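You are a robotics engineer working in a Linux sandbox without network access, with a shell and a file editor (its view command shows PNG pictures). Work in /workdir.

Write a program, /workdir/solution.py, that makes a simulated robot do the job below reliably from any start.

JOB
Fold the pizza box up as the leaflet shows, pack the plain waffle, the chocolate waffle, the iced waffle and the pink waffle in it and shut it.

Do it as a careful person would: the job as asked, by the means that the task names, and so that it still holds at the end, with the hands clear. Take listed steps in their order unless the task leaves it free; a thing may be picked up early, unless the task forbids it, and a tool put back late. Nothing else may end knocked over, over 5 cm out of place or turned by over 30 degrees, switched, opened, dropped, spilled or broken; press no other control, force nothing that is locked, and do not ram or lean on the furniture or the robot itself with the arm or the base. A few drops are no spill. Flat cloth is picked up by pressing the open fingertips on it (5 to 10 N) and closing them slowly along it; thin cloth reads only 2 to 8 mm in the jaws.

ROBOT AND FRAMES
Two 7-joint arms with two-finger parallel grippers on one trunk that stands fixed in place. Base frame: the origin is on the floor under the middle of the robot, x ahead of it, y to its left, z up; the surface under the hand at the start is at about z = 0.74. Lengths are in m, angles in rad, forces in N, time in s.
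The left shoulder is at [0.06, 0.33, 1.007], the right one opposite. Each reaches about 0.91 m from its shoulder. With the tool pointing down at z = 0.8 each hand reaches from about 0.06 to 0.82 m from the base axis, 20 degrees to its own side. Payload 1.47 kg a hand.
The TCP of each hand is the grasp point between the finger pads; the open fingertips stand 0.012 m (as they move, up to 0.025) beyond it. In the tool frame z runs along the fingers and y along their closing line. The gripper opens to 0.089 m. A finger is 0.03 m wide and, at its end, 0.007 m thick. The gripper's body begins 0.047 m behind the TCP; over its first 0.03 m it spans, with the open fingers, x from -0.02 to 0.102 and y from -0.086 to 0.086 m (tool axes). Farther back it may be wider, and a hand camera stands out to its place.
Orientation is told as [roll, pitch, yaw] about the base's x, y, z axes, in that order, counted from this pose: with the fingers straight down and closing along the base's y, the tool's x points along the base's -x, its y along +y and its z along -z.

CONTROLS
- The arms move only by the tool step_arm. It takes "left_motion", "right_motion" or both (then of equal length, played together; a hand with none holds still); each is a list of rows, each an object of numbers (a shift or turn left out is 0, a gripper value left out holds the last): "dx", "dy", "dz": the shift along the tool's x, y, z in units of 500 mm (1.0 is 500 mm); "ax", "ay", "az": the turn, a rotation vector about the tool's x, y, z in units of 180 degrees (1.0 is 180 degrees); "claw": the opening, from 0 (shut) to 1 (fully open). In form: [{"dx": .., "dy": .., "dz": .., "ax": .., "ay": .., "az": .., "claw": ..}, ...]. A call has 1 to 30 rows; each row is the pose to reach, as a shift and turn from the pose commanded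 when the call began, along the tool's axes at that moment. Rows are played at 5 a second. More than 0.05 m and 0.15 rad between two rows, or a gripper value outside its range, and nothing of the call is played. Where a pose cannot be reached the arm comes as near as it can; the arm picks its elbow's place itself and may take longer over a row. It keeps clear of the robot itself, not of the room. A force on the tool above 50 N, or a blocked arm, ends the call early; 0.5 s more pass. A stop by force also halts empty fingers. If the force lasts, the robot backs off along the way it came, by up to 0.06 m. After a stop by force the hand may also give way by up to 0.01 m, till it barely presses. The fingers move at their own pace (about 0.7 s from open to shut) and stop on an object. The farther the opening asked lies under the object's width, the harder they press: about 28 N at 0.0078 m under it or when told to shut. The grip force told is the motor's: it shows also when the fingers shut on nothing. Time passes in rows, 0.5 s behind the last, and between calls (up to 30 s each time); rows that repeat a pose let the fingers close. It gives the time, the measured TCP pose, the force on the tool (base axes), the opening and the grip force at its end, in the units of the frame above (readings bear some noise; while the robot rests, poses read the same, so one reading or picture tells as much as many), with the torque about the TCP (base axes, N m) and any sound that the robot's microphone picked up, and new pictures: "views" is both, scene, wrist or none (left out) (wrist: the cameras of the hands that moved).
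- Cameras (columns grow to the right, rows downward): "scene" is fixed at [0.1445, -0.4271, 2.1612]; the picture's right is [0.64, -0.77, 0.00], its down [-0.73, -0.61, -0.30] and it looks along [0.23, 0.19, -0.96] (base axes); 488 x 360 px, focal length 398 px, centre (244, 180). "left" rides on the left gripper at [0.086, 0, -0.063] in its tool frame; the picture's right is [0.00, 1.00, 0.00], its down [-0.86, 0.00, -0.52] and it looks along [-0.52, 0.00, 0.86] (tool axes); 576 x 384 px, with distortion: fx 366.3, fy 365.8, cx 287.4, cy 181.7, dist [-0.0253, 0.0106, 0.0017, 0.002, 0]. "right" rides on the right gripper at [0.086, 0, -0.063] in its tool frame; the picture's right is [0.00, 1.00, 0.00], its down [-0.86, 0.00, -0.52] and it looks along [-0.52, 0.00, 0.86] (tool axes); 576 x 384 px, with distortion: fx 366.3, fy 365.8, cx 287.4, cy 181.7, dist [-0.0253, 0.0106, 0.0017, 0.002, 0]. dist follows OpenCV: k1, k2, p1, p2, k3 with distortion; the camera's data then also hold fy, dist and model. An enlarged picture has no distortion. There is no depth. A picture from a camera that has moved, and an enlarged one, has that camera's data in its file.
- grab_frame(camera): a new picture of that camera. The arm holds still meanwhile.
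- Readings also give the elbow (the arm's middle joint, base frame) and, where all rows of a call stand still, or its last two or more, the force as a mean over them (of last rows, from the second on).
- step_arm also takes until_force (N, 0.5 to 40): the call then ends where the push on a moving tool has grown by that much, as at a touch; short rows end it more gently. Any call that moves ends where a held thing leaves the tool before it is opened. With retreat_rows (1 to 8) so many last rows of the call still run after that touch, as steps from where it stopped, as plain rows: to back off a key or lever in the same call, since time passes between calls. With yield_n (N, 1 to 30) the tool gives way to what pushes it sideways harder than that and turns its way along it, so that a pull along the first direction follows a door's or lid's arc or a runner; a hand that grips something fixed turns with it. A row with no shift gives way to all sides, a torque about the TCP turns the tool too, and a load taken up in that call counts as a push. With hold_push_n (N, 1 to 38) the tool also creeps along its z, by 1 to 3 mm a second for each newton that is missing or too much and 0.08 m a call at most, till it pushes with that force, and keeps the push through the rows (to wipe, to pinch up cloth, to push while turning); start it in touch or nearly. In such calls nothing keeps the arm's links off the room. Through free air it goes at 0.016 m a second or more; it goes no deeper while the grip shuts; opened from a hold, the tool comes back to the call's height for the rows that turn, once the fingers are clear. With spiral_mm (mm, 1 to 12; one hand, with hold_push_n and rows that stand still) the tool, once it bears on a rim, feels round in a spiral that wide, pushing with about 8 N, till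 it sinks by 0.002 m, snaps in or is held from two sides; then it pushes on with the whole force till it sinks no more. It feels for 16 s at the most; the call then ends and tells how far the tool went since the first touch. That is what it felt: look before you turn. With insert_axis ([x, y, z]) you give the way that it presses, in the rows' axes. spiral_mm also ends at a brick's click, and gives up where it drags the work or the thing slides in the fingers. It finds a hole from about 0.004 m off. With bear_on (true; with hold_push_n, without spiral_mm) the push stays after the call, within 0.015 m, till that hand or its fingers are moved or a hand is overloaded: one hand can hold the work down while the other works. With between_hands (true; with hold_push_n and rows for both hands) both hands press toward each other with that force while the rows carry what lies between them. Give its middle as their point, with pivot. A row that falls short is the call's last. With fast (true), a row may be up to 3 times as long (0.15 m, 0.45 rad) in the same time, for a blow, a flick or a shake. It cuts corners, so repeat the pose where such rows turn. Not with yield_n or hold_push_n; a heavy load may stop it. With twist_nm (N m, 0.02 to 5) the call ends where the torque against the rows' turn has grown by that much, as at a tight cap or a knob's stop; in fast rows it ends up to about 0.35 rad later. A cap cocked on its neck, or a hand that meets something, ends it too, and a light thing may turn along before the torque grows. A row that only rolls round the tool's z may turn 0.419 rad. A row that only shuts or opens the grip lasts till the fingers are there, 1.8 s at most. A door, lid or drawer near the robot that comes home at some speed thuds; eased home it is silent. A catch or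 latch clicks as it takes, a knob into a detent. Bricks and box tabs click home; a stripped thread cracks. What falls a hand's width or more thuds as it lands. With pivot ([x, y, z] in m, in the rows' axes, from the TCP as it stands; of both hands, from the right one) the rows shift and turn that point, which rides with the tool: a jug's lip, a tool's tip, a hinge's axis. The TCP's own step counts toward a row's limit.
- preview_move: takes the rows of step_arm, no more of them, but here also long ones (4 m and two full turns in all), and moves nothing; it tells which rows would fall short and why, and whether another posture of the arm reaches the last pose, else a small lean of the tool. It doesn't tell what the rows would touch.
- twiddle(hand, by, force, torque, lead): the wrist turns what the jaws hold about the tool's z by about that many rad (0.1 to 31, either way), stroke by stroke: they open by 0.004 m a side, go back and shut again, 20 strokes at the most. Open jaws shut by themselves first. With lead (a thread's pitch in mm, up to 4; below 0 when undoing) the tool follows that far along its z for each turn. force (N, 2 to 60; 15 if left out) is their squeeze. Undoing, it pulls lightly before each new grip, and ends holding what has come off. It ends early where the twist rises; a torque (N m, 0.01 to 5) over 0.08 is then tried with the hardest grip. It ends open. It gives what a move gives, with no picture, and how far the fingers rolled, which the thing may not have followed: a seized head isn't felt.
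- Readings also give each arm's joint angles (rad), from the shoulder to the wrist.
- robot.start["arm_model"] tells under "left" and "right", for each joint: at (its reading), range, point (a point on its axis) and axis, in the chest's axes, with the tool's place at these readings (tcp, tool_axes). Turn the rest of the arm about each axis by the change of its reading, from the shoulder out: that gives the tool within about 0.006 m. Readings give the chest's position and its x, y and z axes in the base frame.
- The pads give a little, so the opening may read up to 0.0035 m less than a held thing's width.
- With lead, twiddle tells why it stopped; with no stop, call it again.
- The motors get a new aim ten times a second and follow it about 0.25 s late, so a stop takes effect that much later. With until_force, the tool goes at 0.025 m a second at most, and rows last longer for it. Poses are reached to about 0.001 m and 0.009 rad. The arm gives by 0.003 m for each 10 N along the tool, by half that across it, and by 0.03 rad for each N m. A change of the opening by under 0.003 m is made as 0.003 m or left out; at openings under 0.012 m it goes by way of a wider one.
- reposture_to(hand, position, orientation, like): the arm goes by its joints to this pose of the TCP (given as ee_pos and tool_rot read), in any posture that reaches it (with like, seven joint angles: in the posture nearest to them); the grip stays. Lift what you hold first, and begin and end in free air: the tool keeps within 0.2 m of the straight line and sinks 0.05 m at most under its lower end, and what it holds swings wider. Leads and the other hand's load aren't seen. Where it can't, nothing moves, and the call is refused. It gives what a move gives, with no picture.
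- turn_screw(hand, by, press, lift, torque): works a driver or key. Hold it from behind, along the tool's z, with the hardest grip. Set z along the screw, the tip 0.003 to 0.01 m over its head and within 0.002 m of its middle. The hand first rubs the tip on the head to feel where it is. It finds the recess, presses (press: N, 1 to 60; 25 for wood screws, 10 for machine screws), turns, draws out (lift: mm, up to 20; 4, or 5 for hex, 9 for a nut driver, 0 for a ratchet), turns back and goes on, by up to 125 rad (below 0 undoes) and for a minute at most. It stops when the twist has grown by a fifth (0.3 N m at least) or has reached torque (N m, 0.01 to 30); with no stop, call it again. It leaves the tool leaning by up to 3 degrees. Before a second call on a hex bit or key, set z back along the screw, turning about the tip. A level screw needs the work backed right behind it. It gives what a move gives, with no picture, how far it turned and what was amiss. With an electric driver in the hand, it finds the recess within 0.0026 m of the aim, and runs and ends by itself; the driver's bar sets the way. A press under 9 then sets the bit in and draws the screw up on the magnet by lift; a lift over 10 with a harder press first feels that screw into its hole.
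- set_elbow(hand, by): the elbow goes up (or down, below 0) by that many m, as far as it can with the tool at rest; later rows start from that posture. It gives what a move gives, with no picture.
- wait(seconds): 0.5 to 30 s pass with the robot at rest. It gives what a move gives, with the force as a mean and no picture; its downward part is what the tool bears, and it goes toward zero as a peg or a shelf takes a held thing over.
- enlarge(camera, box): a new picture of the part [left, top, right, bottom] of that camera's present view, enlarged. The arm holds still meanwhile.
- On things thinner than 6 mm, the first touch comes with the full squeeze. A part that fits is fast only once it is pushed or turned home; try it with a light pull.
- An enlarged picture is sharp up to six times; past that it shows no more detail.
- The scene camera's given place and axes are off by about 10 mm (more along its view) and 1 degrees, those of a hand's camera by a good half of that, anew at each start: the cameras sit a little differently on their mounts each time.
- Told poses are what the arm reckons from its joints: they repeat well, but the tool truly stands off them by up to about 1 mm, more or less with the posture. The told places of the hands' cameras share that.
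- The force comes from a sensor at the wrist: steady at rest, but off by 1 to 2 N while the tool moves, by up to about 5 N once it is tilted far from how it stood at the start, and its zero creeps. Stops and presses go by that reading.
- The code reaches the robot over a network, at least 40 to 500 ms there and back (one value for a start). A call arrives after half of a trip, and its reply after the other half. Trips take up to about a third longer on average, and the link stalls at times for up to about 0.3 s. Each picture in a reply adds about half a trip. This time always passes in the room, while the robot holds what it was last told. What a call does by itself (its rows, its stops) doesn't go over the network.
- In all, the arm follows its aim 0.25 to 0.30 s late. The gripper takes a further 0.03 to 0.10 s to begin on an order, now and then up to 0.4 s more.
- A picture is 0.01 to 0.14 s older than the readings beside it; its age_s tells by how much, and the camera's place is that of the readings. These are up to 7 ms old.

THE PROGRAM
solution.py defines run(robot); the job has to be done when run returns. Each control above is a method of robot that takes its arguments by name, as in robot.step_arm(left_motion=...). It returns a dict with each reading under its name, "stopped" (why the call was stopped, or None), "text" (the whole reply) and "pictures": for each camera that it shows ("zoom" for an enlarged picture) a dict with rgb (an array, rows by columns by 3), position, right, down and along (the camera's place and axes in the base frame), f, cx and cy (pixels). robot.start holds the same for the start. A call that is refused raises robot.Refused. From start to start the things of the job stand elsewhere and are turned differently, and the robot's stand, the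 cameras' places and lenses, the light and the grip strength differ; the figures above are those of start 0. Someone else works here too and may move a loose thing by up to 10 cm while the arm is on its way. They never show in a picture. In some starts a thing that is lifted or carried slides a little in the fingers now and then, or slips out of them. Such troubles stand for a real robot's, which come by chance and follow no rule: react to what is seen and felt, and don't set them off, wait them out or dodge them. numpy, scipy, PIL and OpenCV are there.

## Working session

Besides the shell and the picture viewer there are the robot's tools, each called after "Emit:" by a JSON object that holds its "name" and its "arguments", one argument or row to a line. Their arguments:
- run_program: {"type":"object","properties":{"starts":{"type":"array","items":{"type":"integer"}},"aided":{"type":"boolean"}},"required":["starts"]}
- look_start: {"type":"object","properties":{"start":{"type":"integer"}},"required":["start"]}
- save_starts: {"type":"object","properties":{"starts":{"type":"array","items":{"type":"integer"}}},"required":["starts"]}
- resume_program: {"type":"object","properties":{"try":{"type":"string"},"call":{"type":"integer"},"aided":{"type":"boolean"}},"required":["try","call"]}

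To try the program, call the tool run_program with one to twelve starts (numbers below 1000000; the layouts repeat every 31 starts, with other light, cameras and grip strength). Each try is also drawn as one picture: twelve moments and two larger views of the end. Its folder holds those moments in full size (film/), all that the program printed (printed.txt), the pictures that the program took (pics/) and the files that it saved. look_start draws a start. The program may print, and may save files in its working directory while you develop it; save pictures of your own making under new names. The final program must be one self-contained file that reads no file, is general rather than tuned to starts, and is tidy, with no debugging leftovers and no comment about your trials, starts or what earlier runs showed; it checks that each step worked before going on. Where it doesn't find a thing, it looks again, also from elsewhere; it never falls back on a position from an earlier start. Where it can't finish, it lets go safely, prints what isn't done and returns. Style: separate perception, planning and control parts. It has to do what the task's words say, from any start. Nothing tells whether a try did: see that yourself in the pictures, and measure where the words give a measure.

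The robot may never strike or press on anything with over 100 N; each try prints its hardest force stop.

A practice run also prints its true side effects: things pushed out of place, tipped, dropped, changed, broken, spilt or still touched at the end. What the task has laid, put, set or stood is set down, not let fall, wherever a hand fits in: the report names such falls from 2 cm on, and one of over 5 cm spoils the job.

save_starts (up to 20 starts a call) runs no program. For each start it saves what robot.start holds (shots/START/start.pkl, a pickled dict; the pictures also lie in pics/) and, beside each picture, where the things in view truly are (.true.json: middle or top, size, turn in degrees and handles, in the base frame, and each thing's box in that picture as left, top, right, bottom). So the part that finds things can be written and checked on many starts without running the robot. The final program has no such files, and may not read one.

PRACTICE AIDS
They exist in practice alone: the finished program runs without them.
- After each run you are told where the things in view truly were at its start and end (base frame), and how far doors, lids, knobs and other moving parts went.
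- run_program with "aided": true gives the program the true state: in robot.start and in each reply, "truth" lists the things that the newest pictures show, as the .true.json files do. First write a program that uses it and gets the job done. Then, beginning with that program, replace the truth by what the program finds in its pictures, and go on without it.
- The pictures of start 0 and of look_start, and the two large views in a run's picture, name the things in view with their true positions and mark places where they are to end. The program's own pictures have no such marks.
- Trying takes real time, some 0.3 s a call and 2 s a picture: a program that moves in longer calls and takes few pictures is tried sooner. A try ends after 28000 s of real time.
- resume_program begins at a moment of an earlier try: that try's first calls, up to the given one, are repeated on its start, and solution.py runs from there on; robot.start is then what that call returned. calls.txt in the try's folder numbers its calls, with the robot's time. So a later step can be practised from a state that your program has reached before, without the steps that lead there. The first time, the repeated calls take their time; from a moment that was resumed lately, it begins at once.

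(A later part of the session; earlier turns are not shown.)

View /workdir/tmp/a.png

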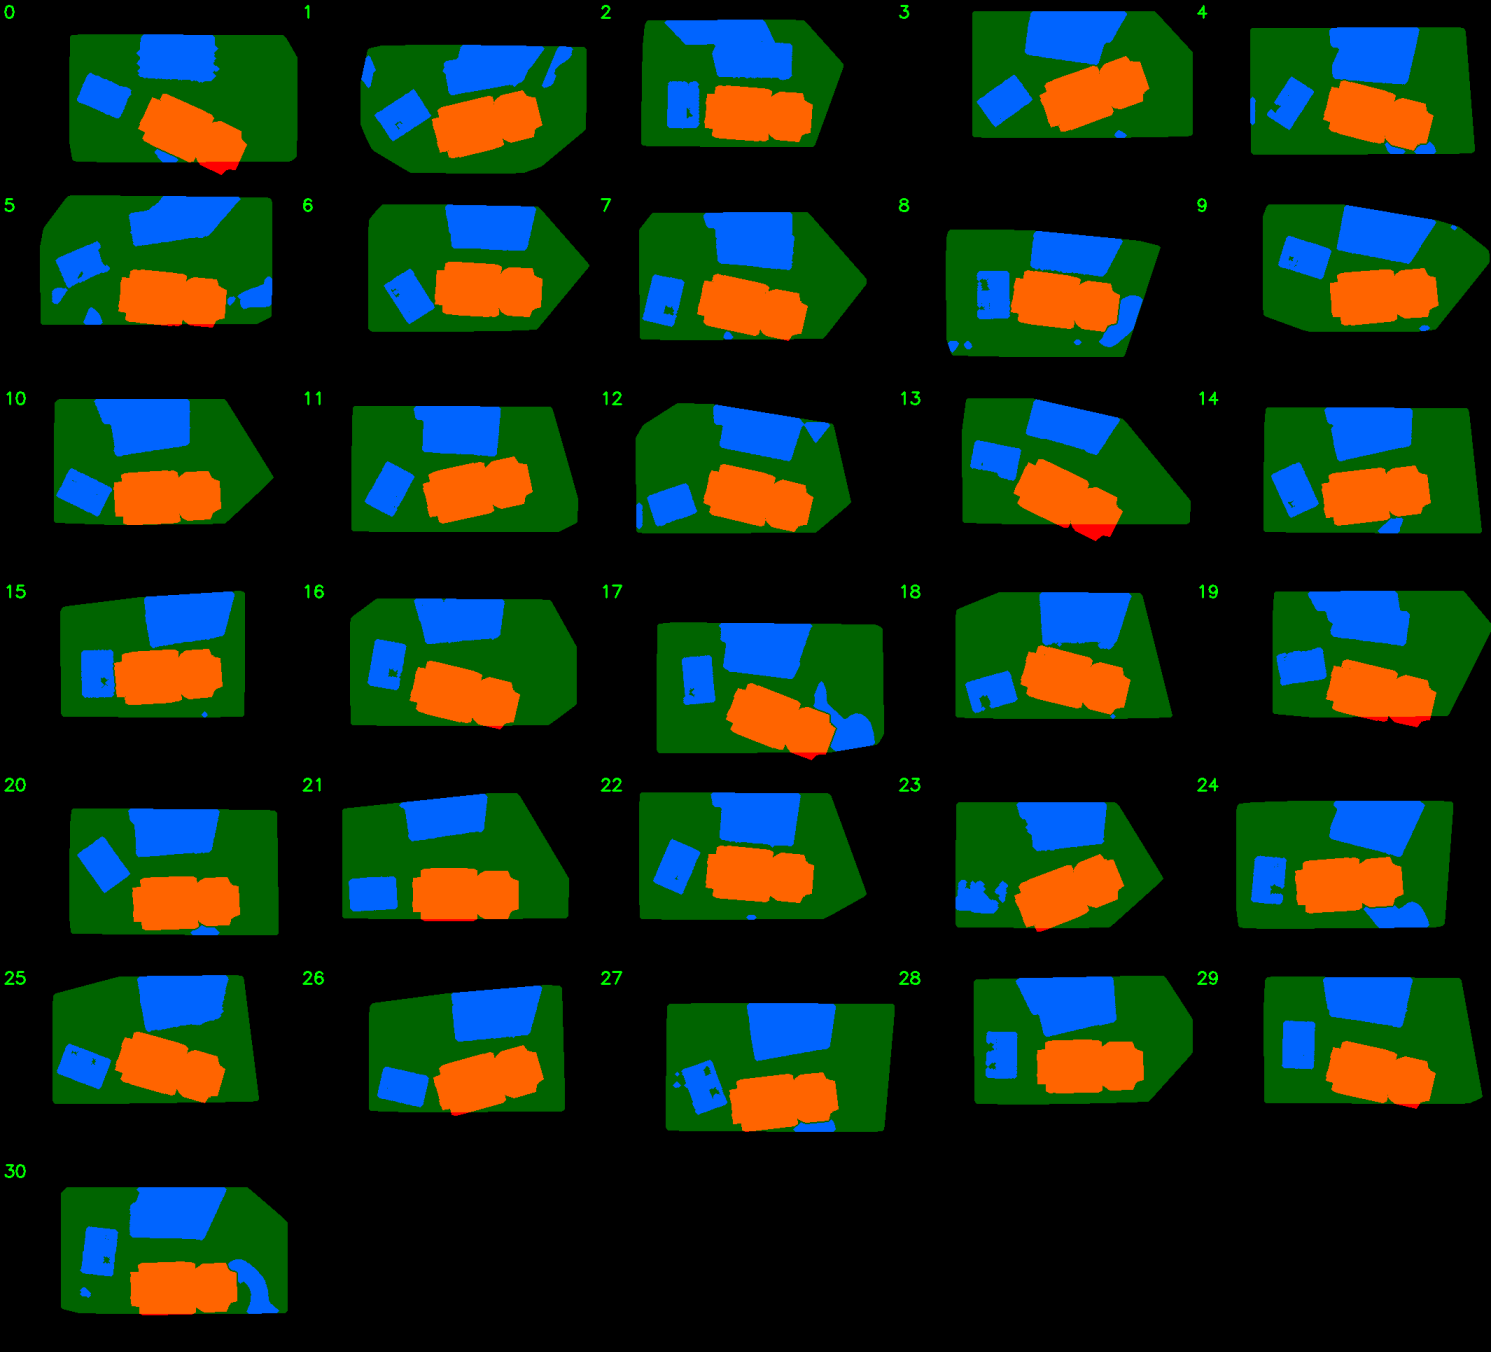

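```bash
cd /workdir && for r in 039 040 041; do echo == $r; sed -n '/^def run(robot)/,/^_run/p' runs/${r}_start21/solution.py | head -30; cut -c1-170 runs/${r}_start21/log.txt | tail -32; done
```

```text
== 039
def run(robot):
    g = Ctl(robot); box = Box([0.503, -0.113, 0.74], np.eye(3))
    front(g, box)

_run = run
def run(robot):
    try: _run(robot)
    except Exception as e:
        import traceback; print(traceback.format_exc()[-900:])
off [ 0.   0.3 36.3] t=158.7 [ -0.9 211.6  14.2] [0.2 0.3 0.1] LS=90 RS=90 LF=88 RF=89 LB=-41 RB=-41 IW=26 ([0.0, 0.0, 1.0], 0, 0)
A [-0.8 -1.5 36.7] t=163.6 [ -0.  161.7  64.9] [-1.9  2.4 -0.2] LS=90 RS=90 LF=88 RF=89 LB=-41 RB=-41 FW=26 WT=9 IW=45 ([0.0, 0.0, 1.0], 0, 0)
up [-0.8 -1.5 36.8] t=167.8 [-1.4 76.4 81.9] [0.6 1.1 1.4] LS=90 RS=90 LF=90 RF=90 LB=-41 RB=-41 FW=88 WT=9 IW=45 ([0.0, 0.0, 1.0], 0, 0)
break [ 0.9 -5.7 34.1] t=170.6 [-2.7 96.2 57.4] [ 0.6  4.9 16.3] LS=89 RS=90 LF=96 RF=96 LB=-41 RB=-41 FW=91 WT=24 IW=52 ([0.0, 0.0, 1.0], 0, 0)
roll [-0.2 -1.5 35.7] t=173.1 [-2.9 94.1 54.2] [-1.3 -0.4 15. ] LS=89 RS=90 LF=95 RF=95 LB=-41 RB=-41 FW=91 WT=41 IW=52 ([0.0, 0.0, 1.0], 0, 0)
roll [ 0.4  0.5 35.4] t=175.8 [-2.5 92.5 42.9] [ 0.7 -1.3  8.3] LS=90 RS=90 LF=89 RF=89 LB=-41 RB=-41 FW=86 WT=85 IW=46 ([0.0, 0.0, 1.0], 0, 0)
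CALL 11
slide [-1.2  2.6 36.3] t=178.9 [-2.4 87.8 27.5] [-0.3 -2.9  4.5] LS=90 RS=90 LF=90 RF=90 LB=-41 RB=-41 FW=88 WT=96 IW=55 ([0.0, 0.0, 1.0], 0, 0)
slide [ 0.4  3.4 35.6] t=182.5 [-0.6 82.5  4.8] [-0.4 -3.5  2.3] LS=90 RS=90 LF=90 RF=90 LB=-41 RB=-41 FW=89 WT=97 IW=62 ([0.0, 0.0, 1.0], 0, 0)
CALL 13
home [-0.3  7.6 35.5] t=184.5 [-0.7 83.1  4.9] [  0.7 -11.4  -3.1] LS=90 RS=90 LF=90 RF=90 LB=-41 RB=-41 FW=89 WT=96 IW=63 ([0.0, 0.0, 1.0], 0, 0)
home [-0.1 10.7 34.8] t=186.3 [-0.5 86.1  5.2] [  0.  -14.   -2.8] LS=90 RS=90 LF=90 RF=90 LB=-41 RB=-41 FW=89 WT=87 IW=76 ([0.0, 0.0, 1.0], 0, 0)
home [ 0.1 13.5 34.5] t=188.1 [-0.6 92.3  5.9] [ -1.7 -15.7  -1. ] LS=90 RS=90 LF=90 RF=90 LB=-41 RB=-41 FW=89 WT=74 IW=97 ([0.0, 0.0, 1.0], 0, 0)
home [ 0.4 13.7 34.3] t=190.1 [  0.1 100.4   5.9] [ -2.2 -13.9  -1.4] LS=90 RS=90 LF=90 RF=90 LB=-41 RB=-41 FW=90 WT=72 IW=108 ([1.0, 0.0, 1.0], 0, 0)
home [ 0.3 13.8 34.7] t=191.8 [  0.1 100.6   5.9] [  1.3 -20.   -4.2] LS=90 RS=90 LF=90 RF=90 LB=-41 RB=-41 FW=90 WT=73 IW=107 ([1.0, 0.0, 1.0], 0, 0)
home [ 1.2 15.4 34. ] t=193.4 [  0.  100.5   5.8] [  1.2 -23.3  -4.9] LS=90 RS=90 LF=90 RF=90 LB=-41 RB=-41 FW=90 WT=73 IW=107 ([1.0, 1.0, 1.0], 0, 0)
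  note: ['stopped in row 18 (left hand): the arm was blocked (hand on the other arm); the commanded pose is now the measured one']

    ~~~~~^^^^^^^^
  File "solution.py", line 405, in front
    go([W((98.5, 5.5), -1, lean=-5), W((85, 15), -1, lean=-5), W((70, 70), -1)], 'free', 0.01)
    ~~^^^^^^^^^^^^^^^^^^^^^^^^^^^^^^^^^^^^^^^^^^^^^^^^^^^^^^^^^^^^^^^^^^^^^^^^^^^^^^^^^^^^^^^^
  File "solution.py", line 378, in go
    r = against(g, h, grip, ways, share=share, step=step, push=3, rest=1); rep(g, box, f'{tag} {box.B.T @ g.force("right")}', h); return r
  File "solution.py", line 267, in against
    return g.move(**{h: ways, OTHER[h]: [grip.but(F=grip.F - share * w.F * [1, 1, 0]) for w in ways]}, **kw)
           ~~~~~~^^^^^^^^^^^^^^^^^^^^^^^^^^^^^^^^^^^^^^^^^^^^^^^^^^^^^^^^^^^^^^^^^^^^^^^^^^^^^^^^^^^^^^^^^^^
  File "solution.py", line 211, in move
    if (r['stopped'] and not kw) or 'out of reach' in r['text']: raise Stop()
                                                                 ^^^^^^^^^^^^
<run_path>.Stop

== 040
def run(robot):
    g = Ctl(robot); box = Box([0.502, -0.110, 0.74], np.eye(3))
    g.move(left=g.way['left'].but(p=g.way['left'].p + [0, 0.03, 0.02]))
    g.move(right=g.way['right'].up(0.1)); rep(g, box, 'free')
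    W = lambda z, F: Way(box.at(0, 101, z), box.tool(-UP, -V), [0, 0, 0.0253], 0, UP * F)
    g.move(left=W(60, 0))
    for F in (0, 5, 10, 15, 20, 26, 32):
        r = g.move(left=W(51.5, F), step=0.003, rest=1); rep(g, box, f'top {F}', 'left')
    print(r['text']); print(list(r.keys()))
    g.move(left=[W(52, 0), W(100, 0)], step=0.01); rep(g, box, 'off')

_run = run
def run(robot):
    try: _run(robot)
    except Exception as e:
        import traceback; print(traceback.format_exc()[-900:])
free t=201.2 LS=90 RS=90 LF=90 RF=90 LB=-41 RB=-41 FW=90 WT=78 IW=101 ([1.0, 9.0, 1.0], 0, 0)
  note: ['heard: click, click']
top 0 t=204.6 [-3.4 97.2 51.3] [-0.4 -0.3  4.8] LS=90 RS=90 LF=90 RF=90 LB=-41 RB=-41 FW=90 WT=80 IW=98 ([1.0, 9.0, 2.0], 0, 0)
top 5 t=206.1 [-3.4 97.2 51.1] [-1.3  0.1  9.3] LS=90 RS=90 LF=90 RF=90 LB=-41 RB=-41 FW=90 WT=80 IW=98 ([1.0, 9.0, 2.0], 0, 0)
top 10 t=207.7 [-3.3 97.1 50.8] [ 0.6 -0.4 12.5] LS=90 RS=90 LF=90 RF=90 LB=-41 RB=-41 FW=90 WT=82 IW=97 ([1.0, 9.0, 2.0], 0, 0)
top 15 t=209.2 [-3.3 97.2 50.3] [-1.5  0.  18.7] LS=90 RS=90 LF=90 RF=90 LB=-41 RB=-41 FW=89 WT=87 IW=92 ([1.0, 9.0, 2.0], 0, 0)
top 20 t=210.8 [-3.3 97.1 50. ] [ 0.1 -0.6 22.6] LS=90 RS=90 LF=90 RF=90 LB=-41 RB=-41 FW=89 WT=90 IW=89 ([1.0, 9.0, 2.0], 0, 0)
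top 26 t=212.4 [-3.2 96.9 49.6] [-1.7 -0.5 28.5] LS=90 RS=90 LF=90 RF=90 LB=-41 RB=-41 FW=90 WT=95 IW=84 ([1.0, 9.0, 2.0], 0, 0)
top 32 t=213.9 [-3.3 96.9 49.6] [ 0.  -1.4 32.7] LS=90 RS=90 LF=90 RF=90 LB=-41 RB=-41 FW=90 WT=95 IW=84 ([1.0, 9.0, 2.0], 0, 0)
time_s: 213.9
left_ee_pos: [0.4989, -0.0129, 0.8149]
left_tool_rot: [0.007, 0.009, 1.562]
left_ft_force: [0.0, -1.4, 32.7]
left_ft_torque: [0.38, -0.05, 0.02]
left_opening: 0.0
left_grasp_force: 21.9
left_joint angles: [1.107, 0.536, -0.503, 1.85, 0.349, 0.843, -1.152]
left_elbow: [0.1668, 0.1721, 1.2361]
right_ee_pos: [0.5017, -0.1718, 0.872]
right_tool_rot: [0.007, -0.457, 1.576]
right_ft_force: [0.1, -0.2, -0.1]
right_ft_torque: [0.04, 0.01, 0.01]
right_opening: 0.0
right_grasp_force: 22.9
right_joint angles: [0.232, 0.103, -0.052, 2.262, 0.653, 0.813, 1.279]
right_elbow: [0.1411, -0.314, 1.2929]
left joints allow a turn about the tool's z of: [2.793, -4.712]
chest position: [-0.0005, -0.0001, 1.0071]
chest axes: [[1.0, 0.0, 0.0005], [0.0, 1.0, 0.0], [-0.0005, 0.0, 1.0]]
stops so far: 1
['stopped', 'text', 'time_s', 'left_ee_pos', 'left_tool_rot', 'left_ft_force', 'left_ft_torque', 'left_opening', 'left_grasp_force', 'left_joint angles', 'left_elbow', 'r
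off t=217.4 LS=90 RS=90 LF=90 RF=90 LB=-41 RB=-41 FW=89 WT=95 IW=84 ([1.0, 9.0, 2.0], 0, 0)
== 041
def run(robot):
    g = Ctl(robot); box = Box([0.503, -0.101, 0.74], np.eye(3))
    back_ears(g, box); print('CALL', g.n)
    wings(g, box)
    g.move(left=g.way['left'], views='both')

_run = run
def run(robot):
    try: _run(robot)
    except Exception as e:
        import traceback; print(traceback.format_exc()[-900:])
ear 90 t=241.8 [  65.2 -112.8   22.8] [-0.1 -1.   0.1] LS=90 RS=90 LF=90 RF=90 RB=-41 FW=89 IW=84 ([-1.0, 0.0, 1.0], 0, 0)
ear 168.0 t=244.9 [ 77.8 -70.8  23. ] [-0.5 -0.4 -0.1] LS=90 RS=90 LF=90 RF=90 RB=-41 FW=89 IW=84 ([-1.0, 0.0, 1.0], 0, 0)
ear left t=249.8 [  86.  -130.4  102.6] [0.3 0.2 0.2] LS=90 RS=90 LF=90 RF=90 LB=91 RB=-41 FW=89 IW=84 ([-1.0, 0.0, 1.0], 0, 0)
ear 90 t=259.9 [ -65.  -112.    22.6] [ 0.3 -0.8  0.2] LS=90 RS=90 LF=90 RF=90 LB=91 FW=89 IW=84 ([-1.0, 0.0, 1.0], 0, 0)
ear 168.0 t=263.1 [-78.3 -70.6  22.2] [ 0.4 -0.   0.2] LS=90 RS=90 LF=90 RF=90 LB=91 FW=89 IW=84 ([-1.0, 0.0, 1.0], 0, 0)
ear left t=267.1 [ -86.9 -130.7  102.3] [-0.3  0.   0. ] LS=90 RS=90 LF=90 RF=90 LB=91 FW=89 IW=84 ([-1.0, 0.0, 1.0], 0, 0)
CALL 16
  note: ['left hand out of reach, approached as far as the arm can: row 9 (row 9: the arm is stretched; short by 0.008 m and 0.0 rad)']
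Traceback (most recent call last):
  File "solution.py", line 430, in run
    try: _run(robot)
         ~~~~^^^^^^^
  File "solution.py", line 425, in run
    wings(g, box)
    ~~~~~^^^^^^^^
  File "solution.py", line 414, in wings
    grip = hold(g, box, 'left', 15, -225, 36, lean=(0, 0.45))
  File "solution.py", line 261, in hold
    transit(g, h, w.up(0.006))
    ~~~~~~~^^^^^^^^^^^^^^^^^^^
  File "solution.py", line 242, in transit
    return g.move(**{h: ways + [w]}, **kw)
           ~~~~~~^^^^^^^^^^^^^^^^^^^^^^^^^
  File "solution.py", line 211, in move
    if (r['stopped'] and not kw) or 'out of reach' in r['text']: raise Stop()
                                                                 ^^^^^^^^^^^^
<run_path>.Stop
```

```bash
cd /workdir && for r in 033 055 056 059 060; do echo == $r; sed -n '/^def run(robot)/,/^_run/p' runs/${r}_start21/solution.py | head -14;  cut -c1-190 runs/${r}_start21/log.txt | tail -22; done
```

```text
== 033
def run(robot):
    g = Ctl(robot); box = look(g)
    sides(g, box); print('CALL', g.n)
    front_ears(g, box); print('CALL', g.n)
    front_lift(g, box)
    front_roll(g, box)

_run = run
def run(robot):
    try: _run(robot)
    except Exception as e:
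        import traceback; print(traceback.format_exc()[-900:])
ear 90 t=119.6 [-64.6 112.8  22. ] [-0.   0.9 -0.2] LS=90 RS=90 LF=88 RF=100 LB=-41 RB=-41 ([0.0, 0.0, 1.0], -360, 0)
ear 168.0 t=122.8 [-78.1  71.1  22.2] [0.7 0.4 0.2] LS=90 RS=83 LF=88 RF=166 LB=-41 RB=-41 ([0.0, 0.0, 1.0], -360, 0)
ear left t=127.5 [-86.3 131.  101.5] [ 0.   0.2 -0.4] LS=90 RS=83 LF=88 RF=89 LB=-41 RB=-41 ([0.0, 0.0, 1.0], -360, 0)
nudged t=133.1 LS=90 RS=90 LF=88 RF=89 LB=-41 RB=-41 ([1.0, 0.0, 1.0], -360, 0)
CALL 44
pre t=150.2 [  0.1 206.4  -0.3] [-0.3 20.8  0.7] LS=90 RS=90 LF=88 RF=89 LB=-41 RB=-41 ([0.0, 0.0, 1.0], -360, 0)
lift t=153.0 [  0.1 204.   15.5] [-1.2 20.4  3.3] LS=90 RS=90 LF=88 RF=89 LB=-41 RB=-41 WT=9 IW=9 ([0.0, 0.0, 1.0], -360, 0)
lift t=155.6 [  0.1 195.3  31.6] [-2.2 19.3 10.5] LS=90 RS=90 LF=88 RF=89 LB=-41 RB=-41 WT=14 IW=27 ([0.0, 0.0, 1.0], -360, 0)
lift t=158.6 [  0.3 176.5  44.1] [ 1.   8.8 13.3] LS=90 RS=90 LF=88 RF=89 LB=-41 RB=-41 WT=8 IW=63 ([0.0, 0.0, 1.0], -360, 0)
off t=160.9 [ -0.3 211.9  41.6] [ 0.1  0.3 -0.3] LS=90 RS=90 LF=88 RF=89 LB=-41 RB=-41 IW=30 ([0.0, 0.0, 1.0], -360, 0)
CALL 54
A t=179.6 [  0.1 159.   63.4] [-0.7  1.9 -1. ] LS=90 RS=90 LF=88 RF=89 LB=-41 RB=-41 FW=30 WT=8 IW=50 ([0.0, 0.0, 1.0], 0, 0)
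B (48, 60) t=183.0 [ -1.2 136.3  73.9] [ 0.5  2.2 -0.4] LS=90 RS=90 LF=88 RF=89 LB=-41 RB=-41 FW=48 WT=9 IW=54 ([0.0, 0.0, 1.0], 0, 0)
B (68, 68) t=186.4 [ -1.7 106.   75.5] [0.  1.6 2.4] LS=90 RS=90 LF=88 RF=89 LB=-41 RB=-41 FW=69 WT=10 IW=57 ([0.0, 0.0, 1.0], 0, 0)
B (78, 80) t=189.2 [-1.6 90.8 65.6] [-0.7  1.   3.7] LS=90 RS=90 LF=89 RF=89 LB=-41 RB=-41 FW=76 WT=12 IW=73 ([0.0, 0.0, 1.0], 0, 0)
B (82, 100) t=191.8 [-1.6 82.8 52.4] [-1.1  0.8  5.1] LS=90 RS=90 LF=89 RF=89 LB=-41 RB=-41 FW=82 WT=12 IW=94 ([0.0, 0.0, 1.0], 0, 0)
B (84, 120) t=193.9 [-0.8 81.7 42. ] [-0.5  0.1  4.7] LS=90 RS=90 LF=89 RF=89 LB=-41 RB=-41 FW=85 WT=11 IW=114 ([0.0, 0.0, 1.0], 0, 0)
B (86, 140) t=196.2 [-0.4 82.7 34.9] [-0.9 -2.8  8.5] LS=90 RS=90 LF=89 RF=89 LB=-41 RB=-41 FW=87 WT=11 IW=127 ([0.0, 0.0, 1.0], 0, 0)
B (88, 160) t=198.3 [ 0.1 83.5 27.7] [-2.2 -7.  10.1] LS=90 RS=90 LF=90 RF=90 LB=-41 RB=-41 FW=90 WT=11 IW=139 ([0.0, 0.0, 1.0], 0, 0)
B (90, 172) t=200.3 [ 0.7 84.2 26.1] [ -2.6 -10.5  14.8] LS=90 RS=90 LF=90 RF=90 LB=-41 RB=-41 FW=91 WT=14 IW=139 ([0.0, 0.0, 1.0], 0, 0)
B (90, 180) t=202.3 [ 0.9 84.4 25.5] [ -1.3 -17.6  15. ] LS=90 RS=90 LF=90 RF=90 LB=-41 RB=-41 FW=91 WT=16 IW=139 ([0.0, 0.0, 1.0], 0, 0)
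CALL 67
== 055
def run(robot):
    g = Ctl(robot); box = look(g)
    grip = holdway(box, 'left', 15, -225, 27); adopt(g, 'left', grip)
    g.move(right=[g.way['right'].up(0.1), Way(box.at(100, -400, 120), box.tool(-UP, U))])
    transit(g, 'right', Way(box.at(-140, -380, 120), box.tool(-UP, -U)))
    s = -1
    lift(g, 'right', grip, Panel(box, (s * 97.2, -255), s * U, 38, 0.31, s * U), N=19)
    sweep(g, 'right', grip, Panel(box, (s * 97.2, -285), s * U, 38, 0.31, s * U), 172)
    g.move(right=g.way['right'].up(0.1)); unhold(g, 'left')
    box = look(g); rep(g, box, 'free'); print('CALL', g.n)
    shut(g, box); tuck(g, box)

_run = run
def run(robot):
shut 72 t=465.2 [ 0.9 -0.9 82.3] [ 0.2 -0.1  0.3] LS=90 RS=90 LB=91 RB=90 FW=90 WT=94 IW=86 RW=95 ([3.0, -2.0, 1.0], -360, 0)
behind t=470.4 [   0.8 -108.3   34.7] [ 0.2 -0.2  0.4] LS=90 RS=90 LB=91 RB=90 FW=90 WT=94 IW=86 LW=96 RW=95 ([3.0, -2.0, 1.0], -360, 0)
CALL 26
down t=478.7 [  0.2 121.4  90.4] [ 0.2 -0.1  0.6] LS=90 RS=90 LB=91 RB=90 FW=89 WT=94 IW=86 BW=1 LID=-1 LW=96 RW=95 ([3.0, -2.0, 1.0], -360, 0)
push t=480.8 [  0.  105.3  81.8] [ 0.2 -0.  -0.1] LS=90 RS=90 LB=91 RB=90 FW=89 WT=94 IW=86 BW=1 LID=-1 LW=96 RW=95 ([3.0, -2.0, 1.0], -360, 0)
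push t=482.9 [-0.1 94.2 80.1] [ 0.2 -0.1 -0.3] LS=90 RS=90 LB=91 RB=90 FW=89 WT=94 IW=86 BW=1 LID=-1 LW=96 RW=95 ([3.0, -2.0, 1.0], -360, 0)
push t=484.7 [-0.3 86.6 78.6] [-0.2 -0.1 -0.1] LS=90 RS=90 LB=91 RB=90 FW=89 WT=94 IW=86 BW=1 LID=-1 LW=96 RW=95 ([3.0, -2.0, 1.0], -360, 0)
in t=487.7 [-0.4 88.  68.5] [-0.1 -0.1 -0.1] LS=90 RS=90 LB=91 RB=90 FW=89 WT=94 IW=86 BW=1 LID=-1 LW=96 RW=95 ([3.0, -2.0, 1.0], -360, 0)
in t=489.8 [ 0.1 89.7 58.2] [-0.2 -0.4 -0.1] LS=90 RS=90 LB=91 RB=90 FW=89 WT=94 IW=86 BW=1 LID=-1 LW=96 RW=95 ([3.0, -2.0, 1.0], -360, 0)
let t=493.4 [  0.5 103.3  59.3] [ 0.1 -0.3  0.4] LS=90 RS=90 RF=90 LB=91 RB=90 FW=89 WT=94 IW=86 BW=1 LID=-1 ([3.0, -2.0, 1.0], -360, 0)
let t=495.7 [  0.9 106.   82.1] [-0.1 -0.5 -0.1] LS=90 RS=90 RF=90 LB=91 RB=90 FW=89 WT=94 IW=86 BW=1 LID=-1 ([3.0, -2.0, 1.0], -360, 0)
waited t=499.9 LS=90 RS=90 RF=90 LB=91 RB=90 FW=89 WT=94 IW=86 BW=1 LID=-1 ([3.0, -2.0, 1.0], -360, 0)
over t=502.3 [  0.6  73.8 130.1] [ 0.2  0.2 -0.2] RS=90 RF=90 LB=91 RB=90 FW=89 WT=94 IW=86 BW=1 LID=-1 RW=95 ([3.0, -2.0, 1.0], -360, 0)
press t=505.7 [ 0.2 74.2 80. ] [ 0.5  0.5 -0.1] LS=90 RS=90 RF=90 LB=91 RB=90 FW=89 WT=94 IW=86 BW=1 LID=-1 ([3.0, -2.0, 1.0], -360, 0)
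press t=507.9 [-0.1 74.2 64.5] [-0.1  0.  -0.2] LS=90 RS=90 RF=90 LB=91 RB=90 FW=89 WT=94 IW=86 BW=1 LID=-1 ([3.0, -2.0, 1.0], -360, 0)
press t=509.6 [-0.2 75.  53.8] [-0.5 -0.1  0. ] LS=90 RS=90 RF=90 LB=91 RB=90 FW=89 WT=94 IW=86 BW=1 LID=-1 ([3.0, -2.0, 1.0], -360, 0)
press t=511.2 [ 0.1 74.6 50.5] [ 0.2 -0.2 -0.1] LS=90 RS=90 RF=90 LB=91 RB=90 FW=89 WT=94 IW=86 BW=1 LID=-1 ([3.0, -2.0, 1.0], -360, 0)
press t=512.8 [ 0.3 74.5 47.4] [-0.1 -0.4  0.5] LS=90 RS=90 RF=90 LB=91 RB=90 FW=89 WT=94 IW=86 BW=1 LID=-1 ([3.0, -2.0, 1.0], -360, 0)
off t=515.6 [  0.1  74.8 130.1] [ 0.5 -0.3 -0.1] RS=90 RF=90 LB=91 RB=90 FW=89 WT=94 IW=86 BW=1 LID=-1 RW=95 ([3.0, -2.0, 1.0], -360, 0)
waited t=528.5 LS=90 RS=90 RF=90 RB=90 FW=89 WT=94 IW=86 BW=1 LID=-1 RW=95 ([3.0, -2.0, 1.0], -360, 0)
waited t=539.6 LS=90 RS=90 RF=90 RB=90 FW=89 WT=94 IW=86 BW=1 LID=-1 RW=95 ([3.0, -2.0, 1.0], -360, 0)
waited t=550.8 LS=90 RS=90 RF=90 RB=90 FW=89 WT=94 IW=86 BW=1 LID=-1 RW=95 ([3.0, -2.0, 1.0], -360, 0)
== 056
def run(robot):
    g = Ctl(robot); box = look(g)
    transit(g, 'right', Way(box.at(0, -400, 120), box.tool(-UP, U)))
    raise_lid(g, box, False); box = look(g); print('CALL', g.n)
    shut(g, box); tuck(g, box)

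_run = run
def run(robot):
    try: _run(robot)
    except Exception as e:
        import traceback; print(traceback.format_exc()[-900:])
shut 72 t=500.1 [-1.6 -0.5 82.8] [ 0.5 -2.1  2.1] BW=86 LID=79 LW=96 RW=94 FL=-20
behind t=505.3 [   0.2 -107.2   39.3] [-1.7 -2.8  8.9] LS=90 RS=90 WT=95 IW=85 BW=90 LID=40 LW=96 RW=94 FL=-1 ([1.0, -0.0, 2.0], -360, 0)
CALL 23
down t=513.5 [ -0.6 123.   90.4] [ 0.1 -0.3  0. ] LS=90 RS=90 WT=95 IW=85 BW=54 LID=40 LW=96 RW=94 FL=-50 ([4.0, 29.0, 1.0], -2, 0)
push t=515.7 [ -0.9 105.8  82.4] [ 0.1 -0.1  0.1] LS=90 RS=90 IW=85 BW=54 LID=40 LW=96 RW=94 FL=-50 ([4.0, 29.0, 1.0], -2, 0)
push t=517.6 [-1.4 95.3 79.8] [ 0.2 -0.   0.5] LS=90 RS=90 BW=53 LID=40 LW=96 RW=94 FL=-49 ([4.0, 32.0, 1.0], -2, 0)
push t=519.4 [-1.5 88.1 78.6] [-0.3 -0.3  0.1] LS=90 RS=90 BW=52 LID=40 LW=96 RW=94 FL=-49 ([4.0, 33.0, 1.0], -2, 0)
in t=521.6 [-1.8 89.4 67.5] [-0.2  0.1  0. ] LS=90 RS=90 IW=85 BW=51 LID=40 LW=96 RW=94 FL=-49 ([4.0, 33.0, 1.0], -2, 0)
in t=523.8 [-1.5 90.8 57.5] [-0.5 -0.4 -0.3] LS=90 RS=90 WT=95 IW=85 BW=51 LID=39 LW=96 RW=94 FL=-49 ([4.0, 34.0, 1.0], -2, 0)
let t=527.4 [ -0.3 104.3  58.8] [ 0.1 -0.4 -0.2] LS=90 RS=90 LB=91 RB=90 FW=89 WT=95 IW=85 BW=48 LID=39 LW=96 RW=94 ([4.0, 34.0, 1.0], -2, 0)
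let t=529.7 [ -0.4 107.2  82. ] [ 0.1 -0.   0.1] LS=90 RS=90 LB=91 RB=90 FW=89 WT=95 IW=85 BW=48 LID=39 LW=96 RW=94 ([4.0, 34.0, 1.0], -2, 0)
waited t=533.9 LS=90 RS=90 LB=91 RB=90 FW=89 WT=95 IW=85 BW=48 LID=39 LW=96 RW=94 ([4.0, 34.0, 1.0], -2, 0)
over t=536.4 [ -0.2  75.  129.7] [ 0.2 -0.  -0.2] LS=90 RS=90 LB=91 RB=90 FW=89 WT=95 IW=85 BW=48 LID=39 LW=96 RW=94 ([4.0, 34.0, 1.0], -2, 0)
press t=539.8 [-0.2 75.3 79.7] [ 0.2 -0.1  0.1] LS=90 RS=90 LB=91 RB=90 FW=89 WT=95 IW=85 BW=48 LID=39 LW=96 RW=94 ([4.0, 34.0, 1.0], -2, 0)
press t=541.7 [-0.8 75.4 64.4] [ 0.3 -0.3 -0.2] LS=90 RS=90 LB=91 RB=90 FW=89 WT=95 IW=85 BW=48 LID=39 LW=96 RW=94 ([4.0, 34.0, 1.0], -2, 0)
press t=543.5 [-1.  75.8 53.9] [ 0.3 -0.   0.1] LS=90 RS=90 LB=91 RB=90 FW=89 WT=95 IW=85 BW=48 LID=39 LW=96 RW=94 ([4.0, 34.0, 1.0], -2, 0)
press t=545.1 [-0.9 75.6 50.1] [0.3 0.2 0.1] LS=90 RS=90 LB=91 RB=90 FW=89 WT=95 IW=85 BW=48 LID=39 LW=96 RW=94 ([4.0, 34.0, 1.0], -2, 0)
press t=546.7 [-1.2 75.5 47. ] [ 0.1 -0.4  0.5] LS=90 RS=90 LB=91 RB=90 FW=89 WT=95 IW=85 BW=48 LID=39 LW=96 RW=94 ([4.0, 34.0, 1.0], -2, 0)
off t=549.5 [ -0.4  75.7 129.8] [ 0.8  0.3 -0.2] LS=90 RS=90 LB=91 RB=90 FW=89 WT=95 IW=85 BW=48 LID=39 LW=96 RW=94 ([4.0, 34.0, 1.0], -2, 0)
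waited t=562.4 LS=90 RS=90 LB=91 FW=89 WT=95 IW=85 BW=48 LID=39 LW=96 RW=94 FL=-49 ([4.0, 34.0, 1.0], -2, 0)
waited t=573.5 LS=90 RS=90 LB=91 FW=89 WT=95 IW=85 BW=48 LID=39 LW=96 RW=94 FL=-49 ([4.0, 34.0, 1.0], -2, 0)
waited t=584.7 LS=90 RS=90 LB=91 FW=89 WT=95 IW=85 BW=48 LID=39 LW=96 RW=94 FL=-49 ([4.0, 34.0, 1.0], -2, 0)
== 059
def run(robot):
    g = Ctl(robot); box = look(g)
    shut(g, box)

_run = run
def run(robot):
    try: _run(robot)
    except Exception as e:
        import traceback; print(traceback.format_exc()[-900:])
push t=511.6 [-0.6 96.2 80. ] [0.3 3.6 1.3] LS=90 RS=90 LB=91 RB=90 BW=89 LID=77 LW=96 RW=95 FL=81 ([1.0, -2.0, 1.0], -360, 0)
push t=513.4 [-1.1 90.  78.2] [0.5 4.8 1.5] LS=90 RS=90 LB=91 RB=90 WT=95 BW=88 LID=78 LW=96 RW=95 FL=99 ([-0.0, -1.0, 1.0], -360, 0)
in t=515.6 [-0.4 91.1 67.4] [-0.1  4.6  1.2] LS=90 RS=90 LB=91 RB=90 WT=95 BW=87 LID=82 LW=96 RW=95 FL=100 ([1.0, -0.0, 1.0], -360, 0)
  note: ['stopped in row 3 (left hand): the held thing left the tool; the commanded pose is now the measured one']
Traceback (most recent call last):
  File "solution.py", line 502, in run
    try: _run(robot)
         ~~~~^^^^^^^
  File "solution.py", line 498, in run
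    shut(g, box)
    ~~~~^^^^^^^^
  File "solution.py", line 487, in shut
    tuck([T(11, 200, F=6)], 'in', 0.003); tuck([T(8, 200, F=5)], 'in', 0.003)
                                          ~~~~^^^^^^^^^^^^^^^^^^^^^^^^^^^^^^^
  File "solution.py", line 474, in tuck
    g.move(left=ways, right=[g.way['right'].but(F=-0.8 * w.F * [1, 1, 0]) for w in ways], step=step, rest=1); rep(g, box, tag, 'left')
    ~~~~~~^^^^^^^^^^^^^^^^^^^^^^^^^^^^^^^^^^^^^^^^^^^^^^^^^^^^^^^^^^^^^^^^^^^^^^^^^^^^^^^^^^^^^^^^^^^^^^^^^^
  File "solution.py", line 211, in move
    if (r['stopped'] and not kw) or 'out of reach' in r['text']: raise Stop()
                                                                 ^^^^^^^^^^^^
<run_path>.Stop

== 060
def run(robot):
    g = Ctl(robot); box = look(g); box.o = box.at(0, -5, 0)
    shut(g, box, False)

_run = run
def run(robot):
    try: _run(robot)
    except Exception as e:
        import traceback; print(traceback.format_exc()[-900:])
CALL 0
down t=507.9 [ -0.9 121.8  89.7] [-0.1 -0.3  0. ] LS=90 RS=90 LB=91 RB=90 WT=95 IW=84 BW=90 LID=74 LW=96 RW=95 FL=57 ([1.0, 7.0, 1.0], -360, 0)
push t=510.1 [ -0.4 106.   81.6] [0.2 1.2 0.7] LS=90 RS=90 LB=91 RB=90 WT=95 IW=84 BW=90 LID=75 LW=96 RW=95 FL=60 ([1.0, -2.0, 2.0], -360, 0)
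push t=512.0 [-0.6 95.8 79.7] [-0.1  4.1  1.1] LS=90 RS=90 LB=91 RB=90 WT=95 IW=84 BW=89 LID=77 LW=96 RW=95 FL=82 ([1.0, -1.0, 1.0], -360, 0)
push t=513.8 [-0.8 89.9 78.1] [1.  6.5 2. ] LS=90 RS=90 LB=91 RB=90 WT=95 IW=84 BW=88 LID=78 LW=96 RW=95 FL=98 ([1.0, -1.0, 1.0], -360, 0)
  note: ['stopped in row 3 (left hand): the held thing left the tool; the commanded pose is now the measured one']
in t=517.2 [-0.  91.7 67.5] [0.4 5.4 0.9] LS=90 RS=90 LB=91 RB=90 WT=95 IW=84 BW=87 LID=82 LW=96 RW=95 FL=101 ([2.0, 2.0, 1.0], -360, 0)
  note: ['stopped in row 3 (left hand): the held thing left the tool; the commanded pose is now the measured one']
in t=520.6 [ 0.  92.5 57.7] [0.8 5.6 1.1] LS=90 RS=90 LB=89 RB=89 WT=95 IW=84 BW=87 LID=85 LW=96 RW=95 FL=99 ([2.0, 1.0, 1.0], -360, 0)
  note: ['stopped in row 5 (left hand): the held thing left the tool; the commanded pose is now the measured one']
let t=525.0 [  0.2 105.9  59. ] [ 0.2 -0.3  0.1] LS=90 RS=90 FW=89 WT=95 IW=84 BW=87 LID=85 FL=90 ([2.0, 6.0, 1.0], -360, 0)
turn t=527.2 [-0.2 52.  73.3] [ 0.5 -0.  -0.2] LS=90 RS=90 FW=89 WT=95 IW=84 BW=87 LID=85 FL=90 ([2.0, 8.0, 1.0], -360, 0)
press t=529.3 [-0.3 53.2 61.7] [ 0.2 -0.5  1.6] LS=90 RS=90 FW=89 WT=95 IW=84 BW=87 LID=89 FL=89 ([2.0, 9.0, 1.0], -360, 0)
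press t=531.5 [-0.8 53.5 49.4] [-0.  -0.2  0.3] LS=90 RS=90 FW=89 WT=95 IW=84 BW=87 LID=93 FL=86 ([2.0, 9.0, 1.0], -360, 0)
press t=533.1 [-0.6 53.6 46.7] [ 0.2 -0.2  0.5] LS=90 RS=90 FW=89 WT=95 IW=84 BW=88 LID=94 FL=86 ([2.0, 9.0, 1.0], -360, 0)
off t=536.3 [ -0.4  53.8 147.9] [ 0.4 -0.3 -0.2] LS=90 RS=90 FW=89 WT=95 IW=84 BW=88 LID=94 FL=86 ([2.0, 9.0, 1.0], -360, 0)
waited t=549.3 LS=90 RS=90 FW=89 WT=95 IW=84 BW=88 LID=94 FL=86 ([2.0, 9.0, 1.0], -360, 0)
waited t=560.5 LS=90 RS=90 FW=89 WT=95 IW=84 BW=88 LID=94 FL=86 ([2.0, 9.0, 1.0], -360, 0)
waited t=571.7 LS=90 RS=90 FW=89 WT=95 IW=84 BW=88 LID=94 FL=86 ([2.0, 9.0, 1.0], -360, 0)
```

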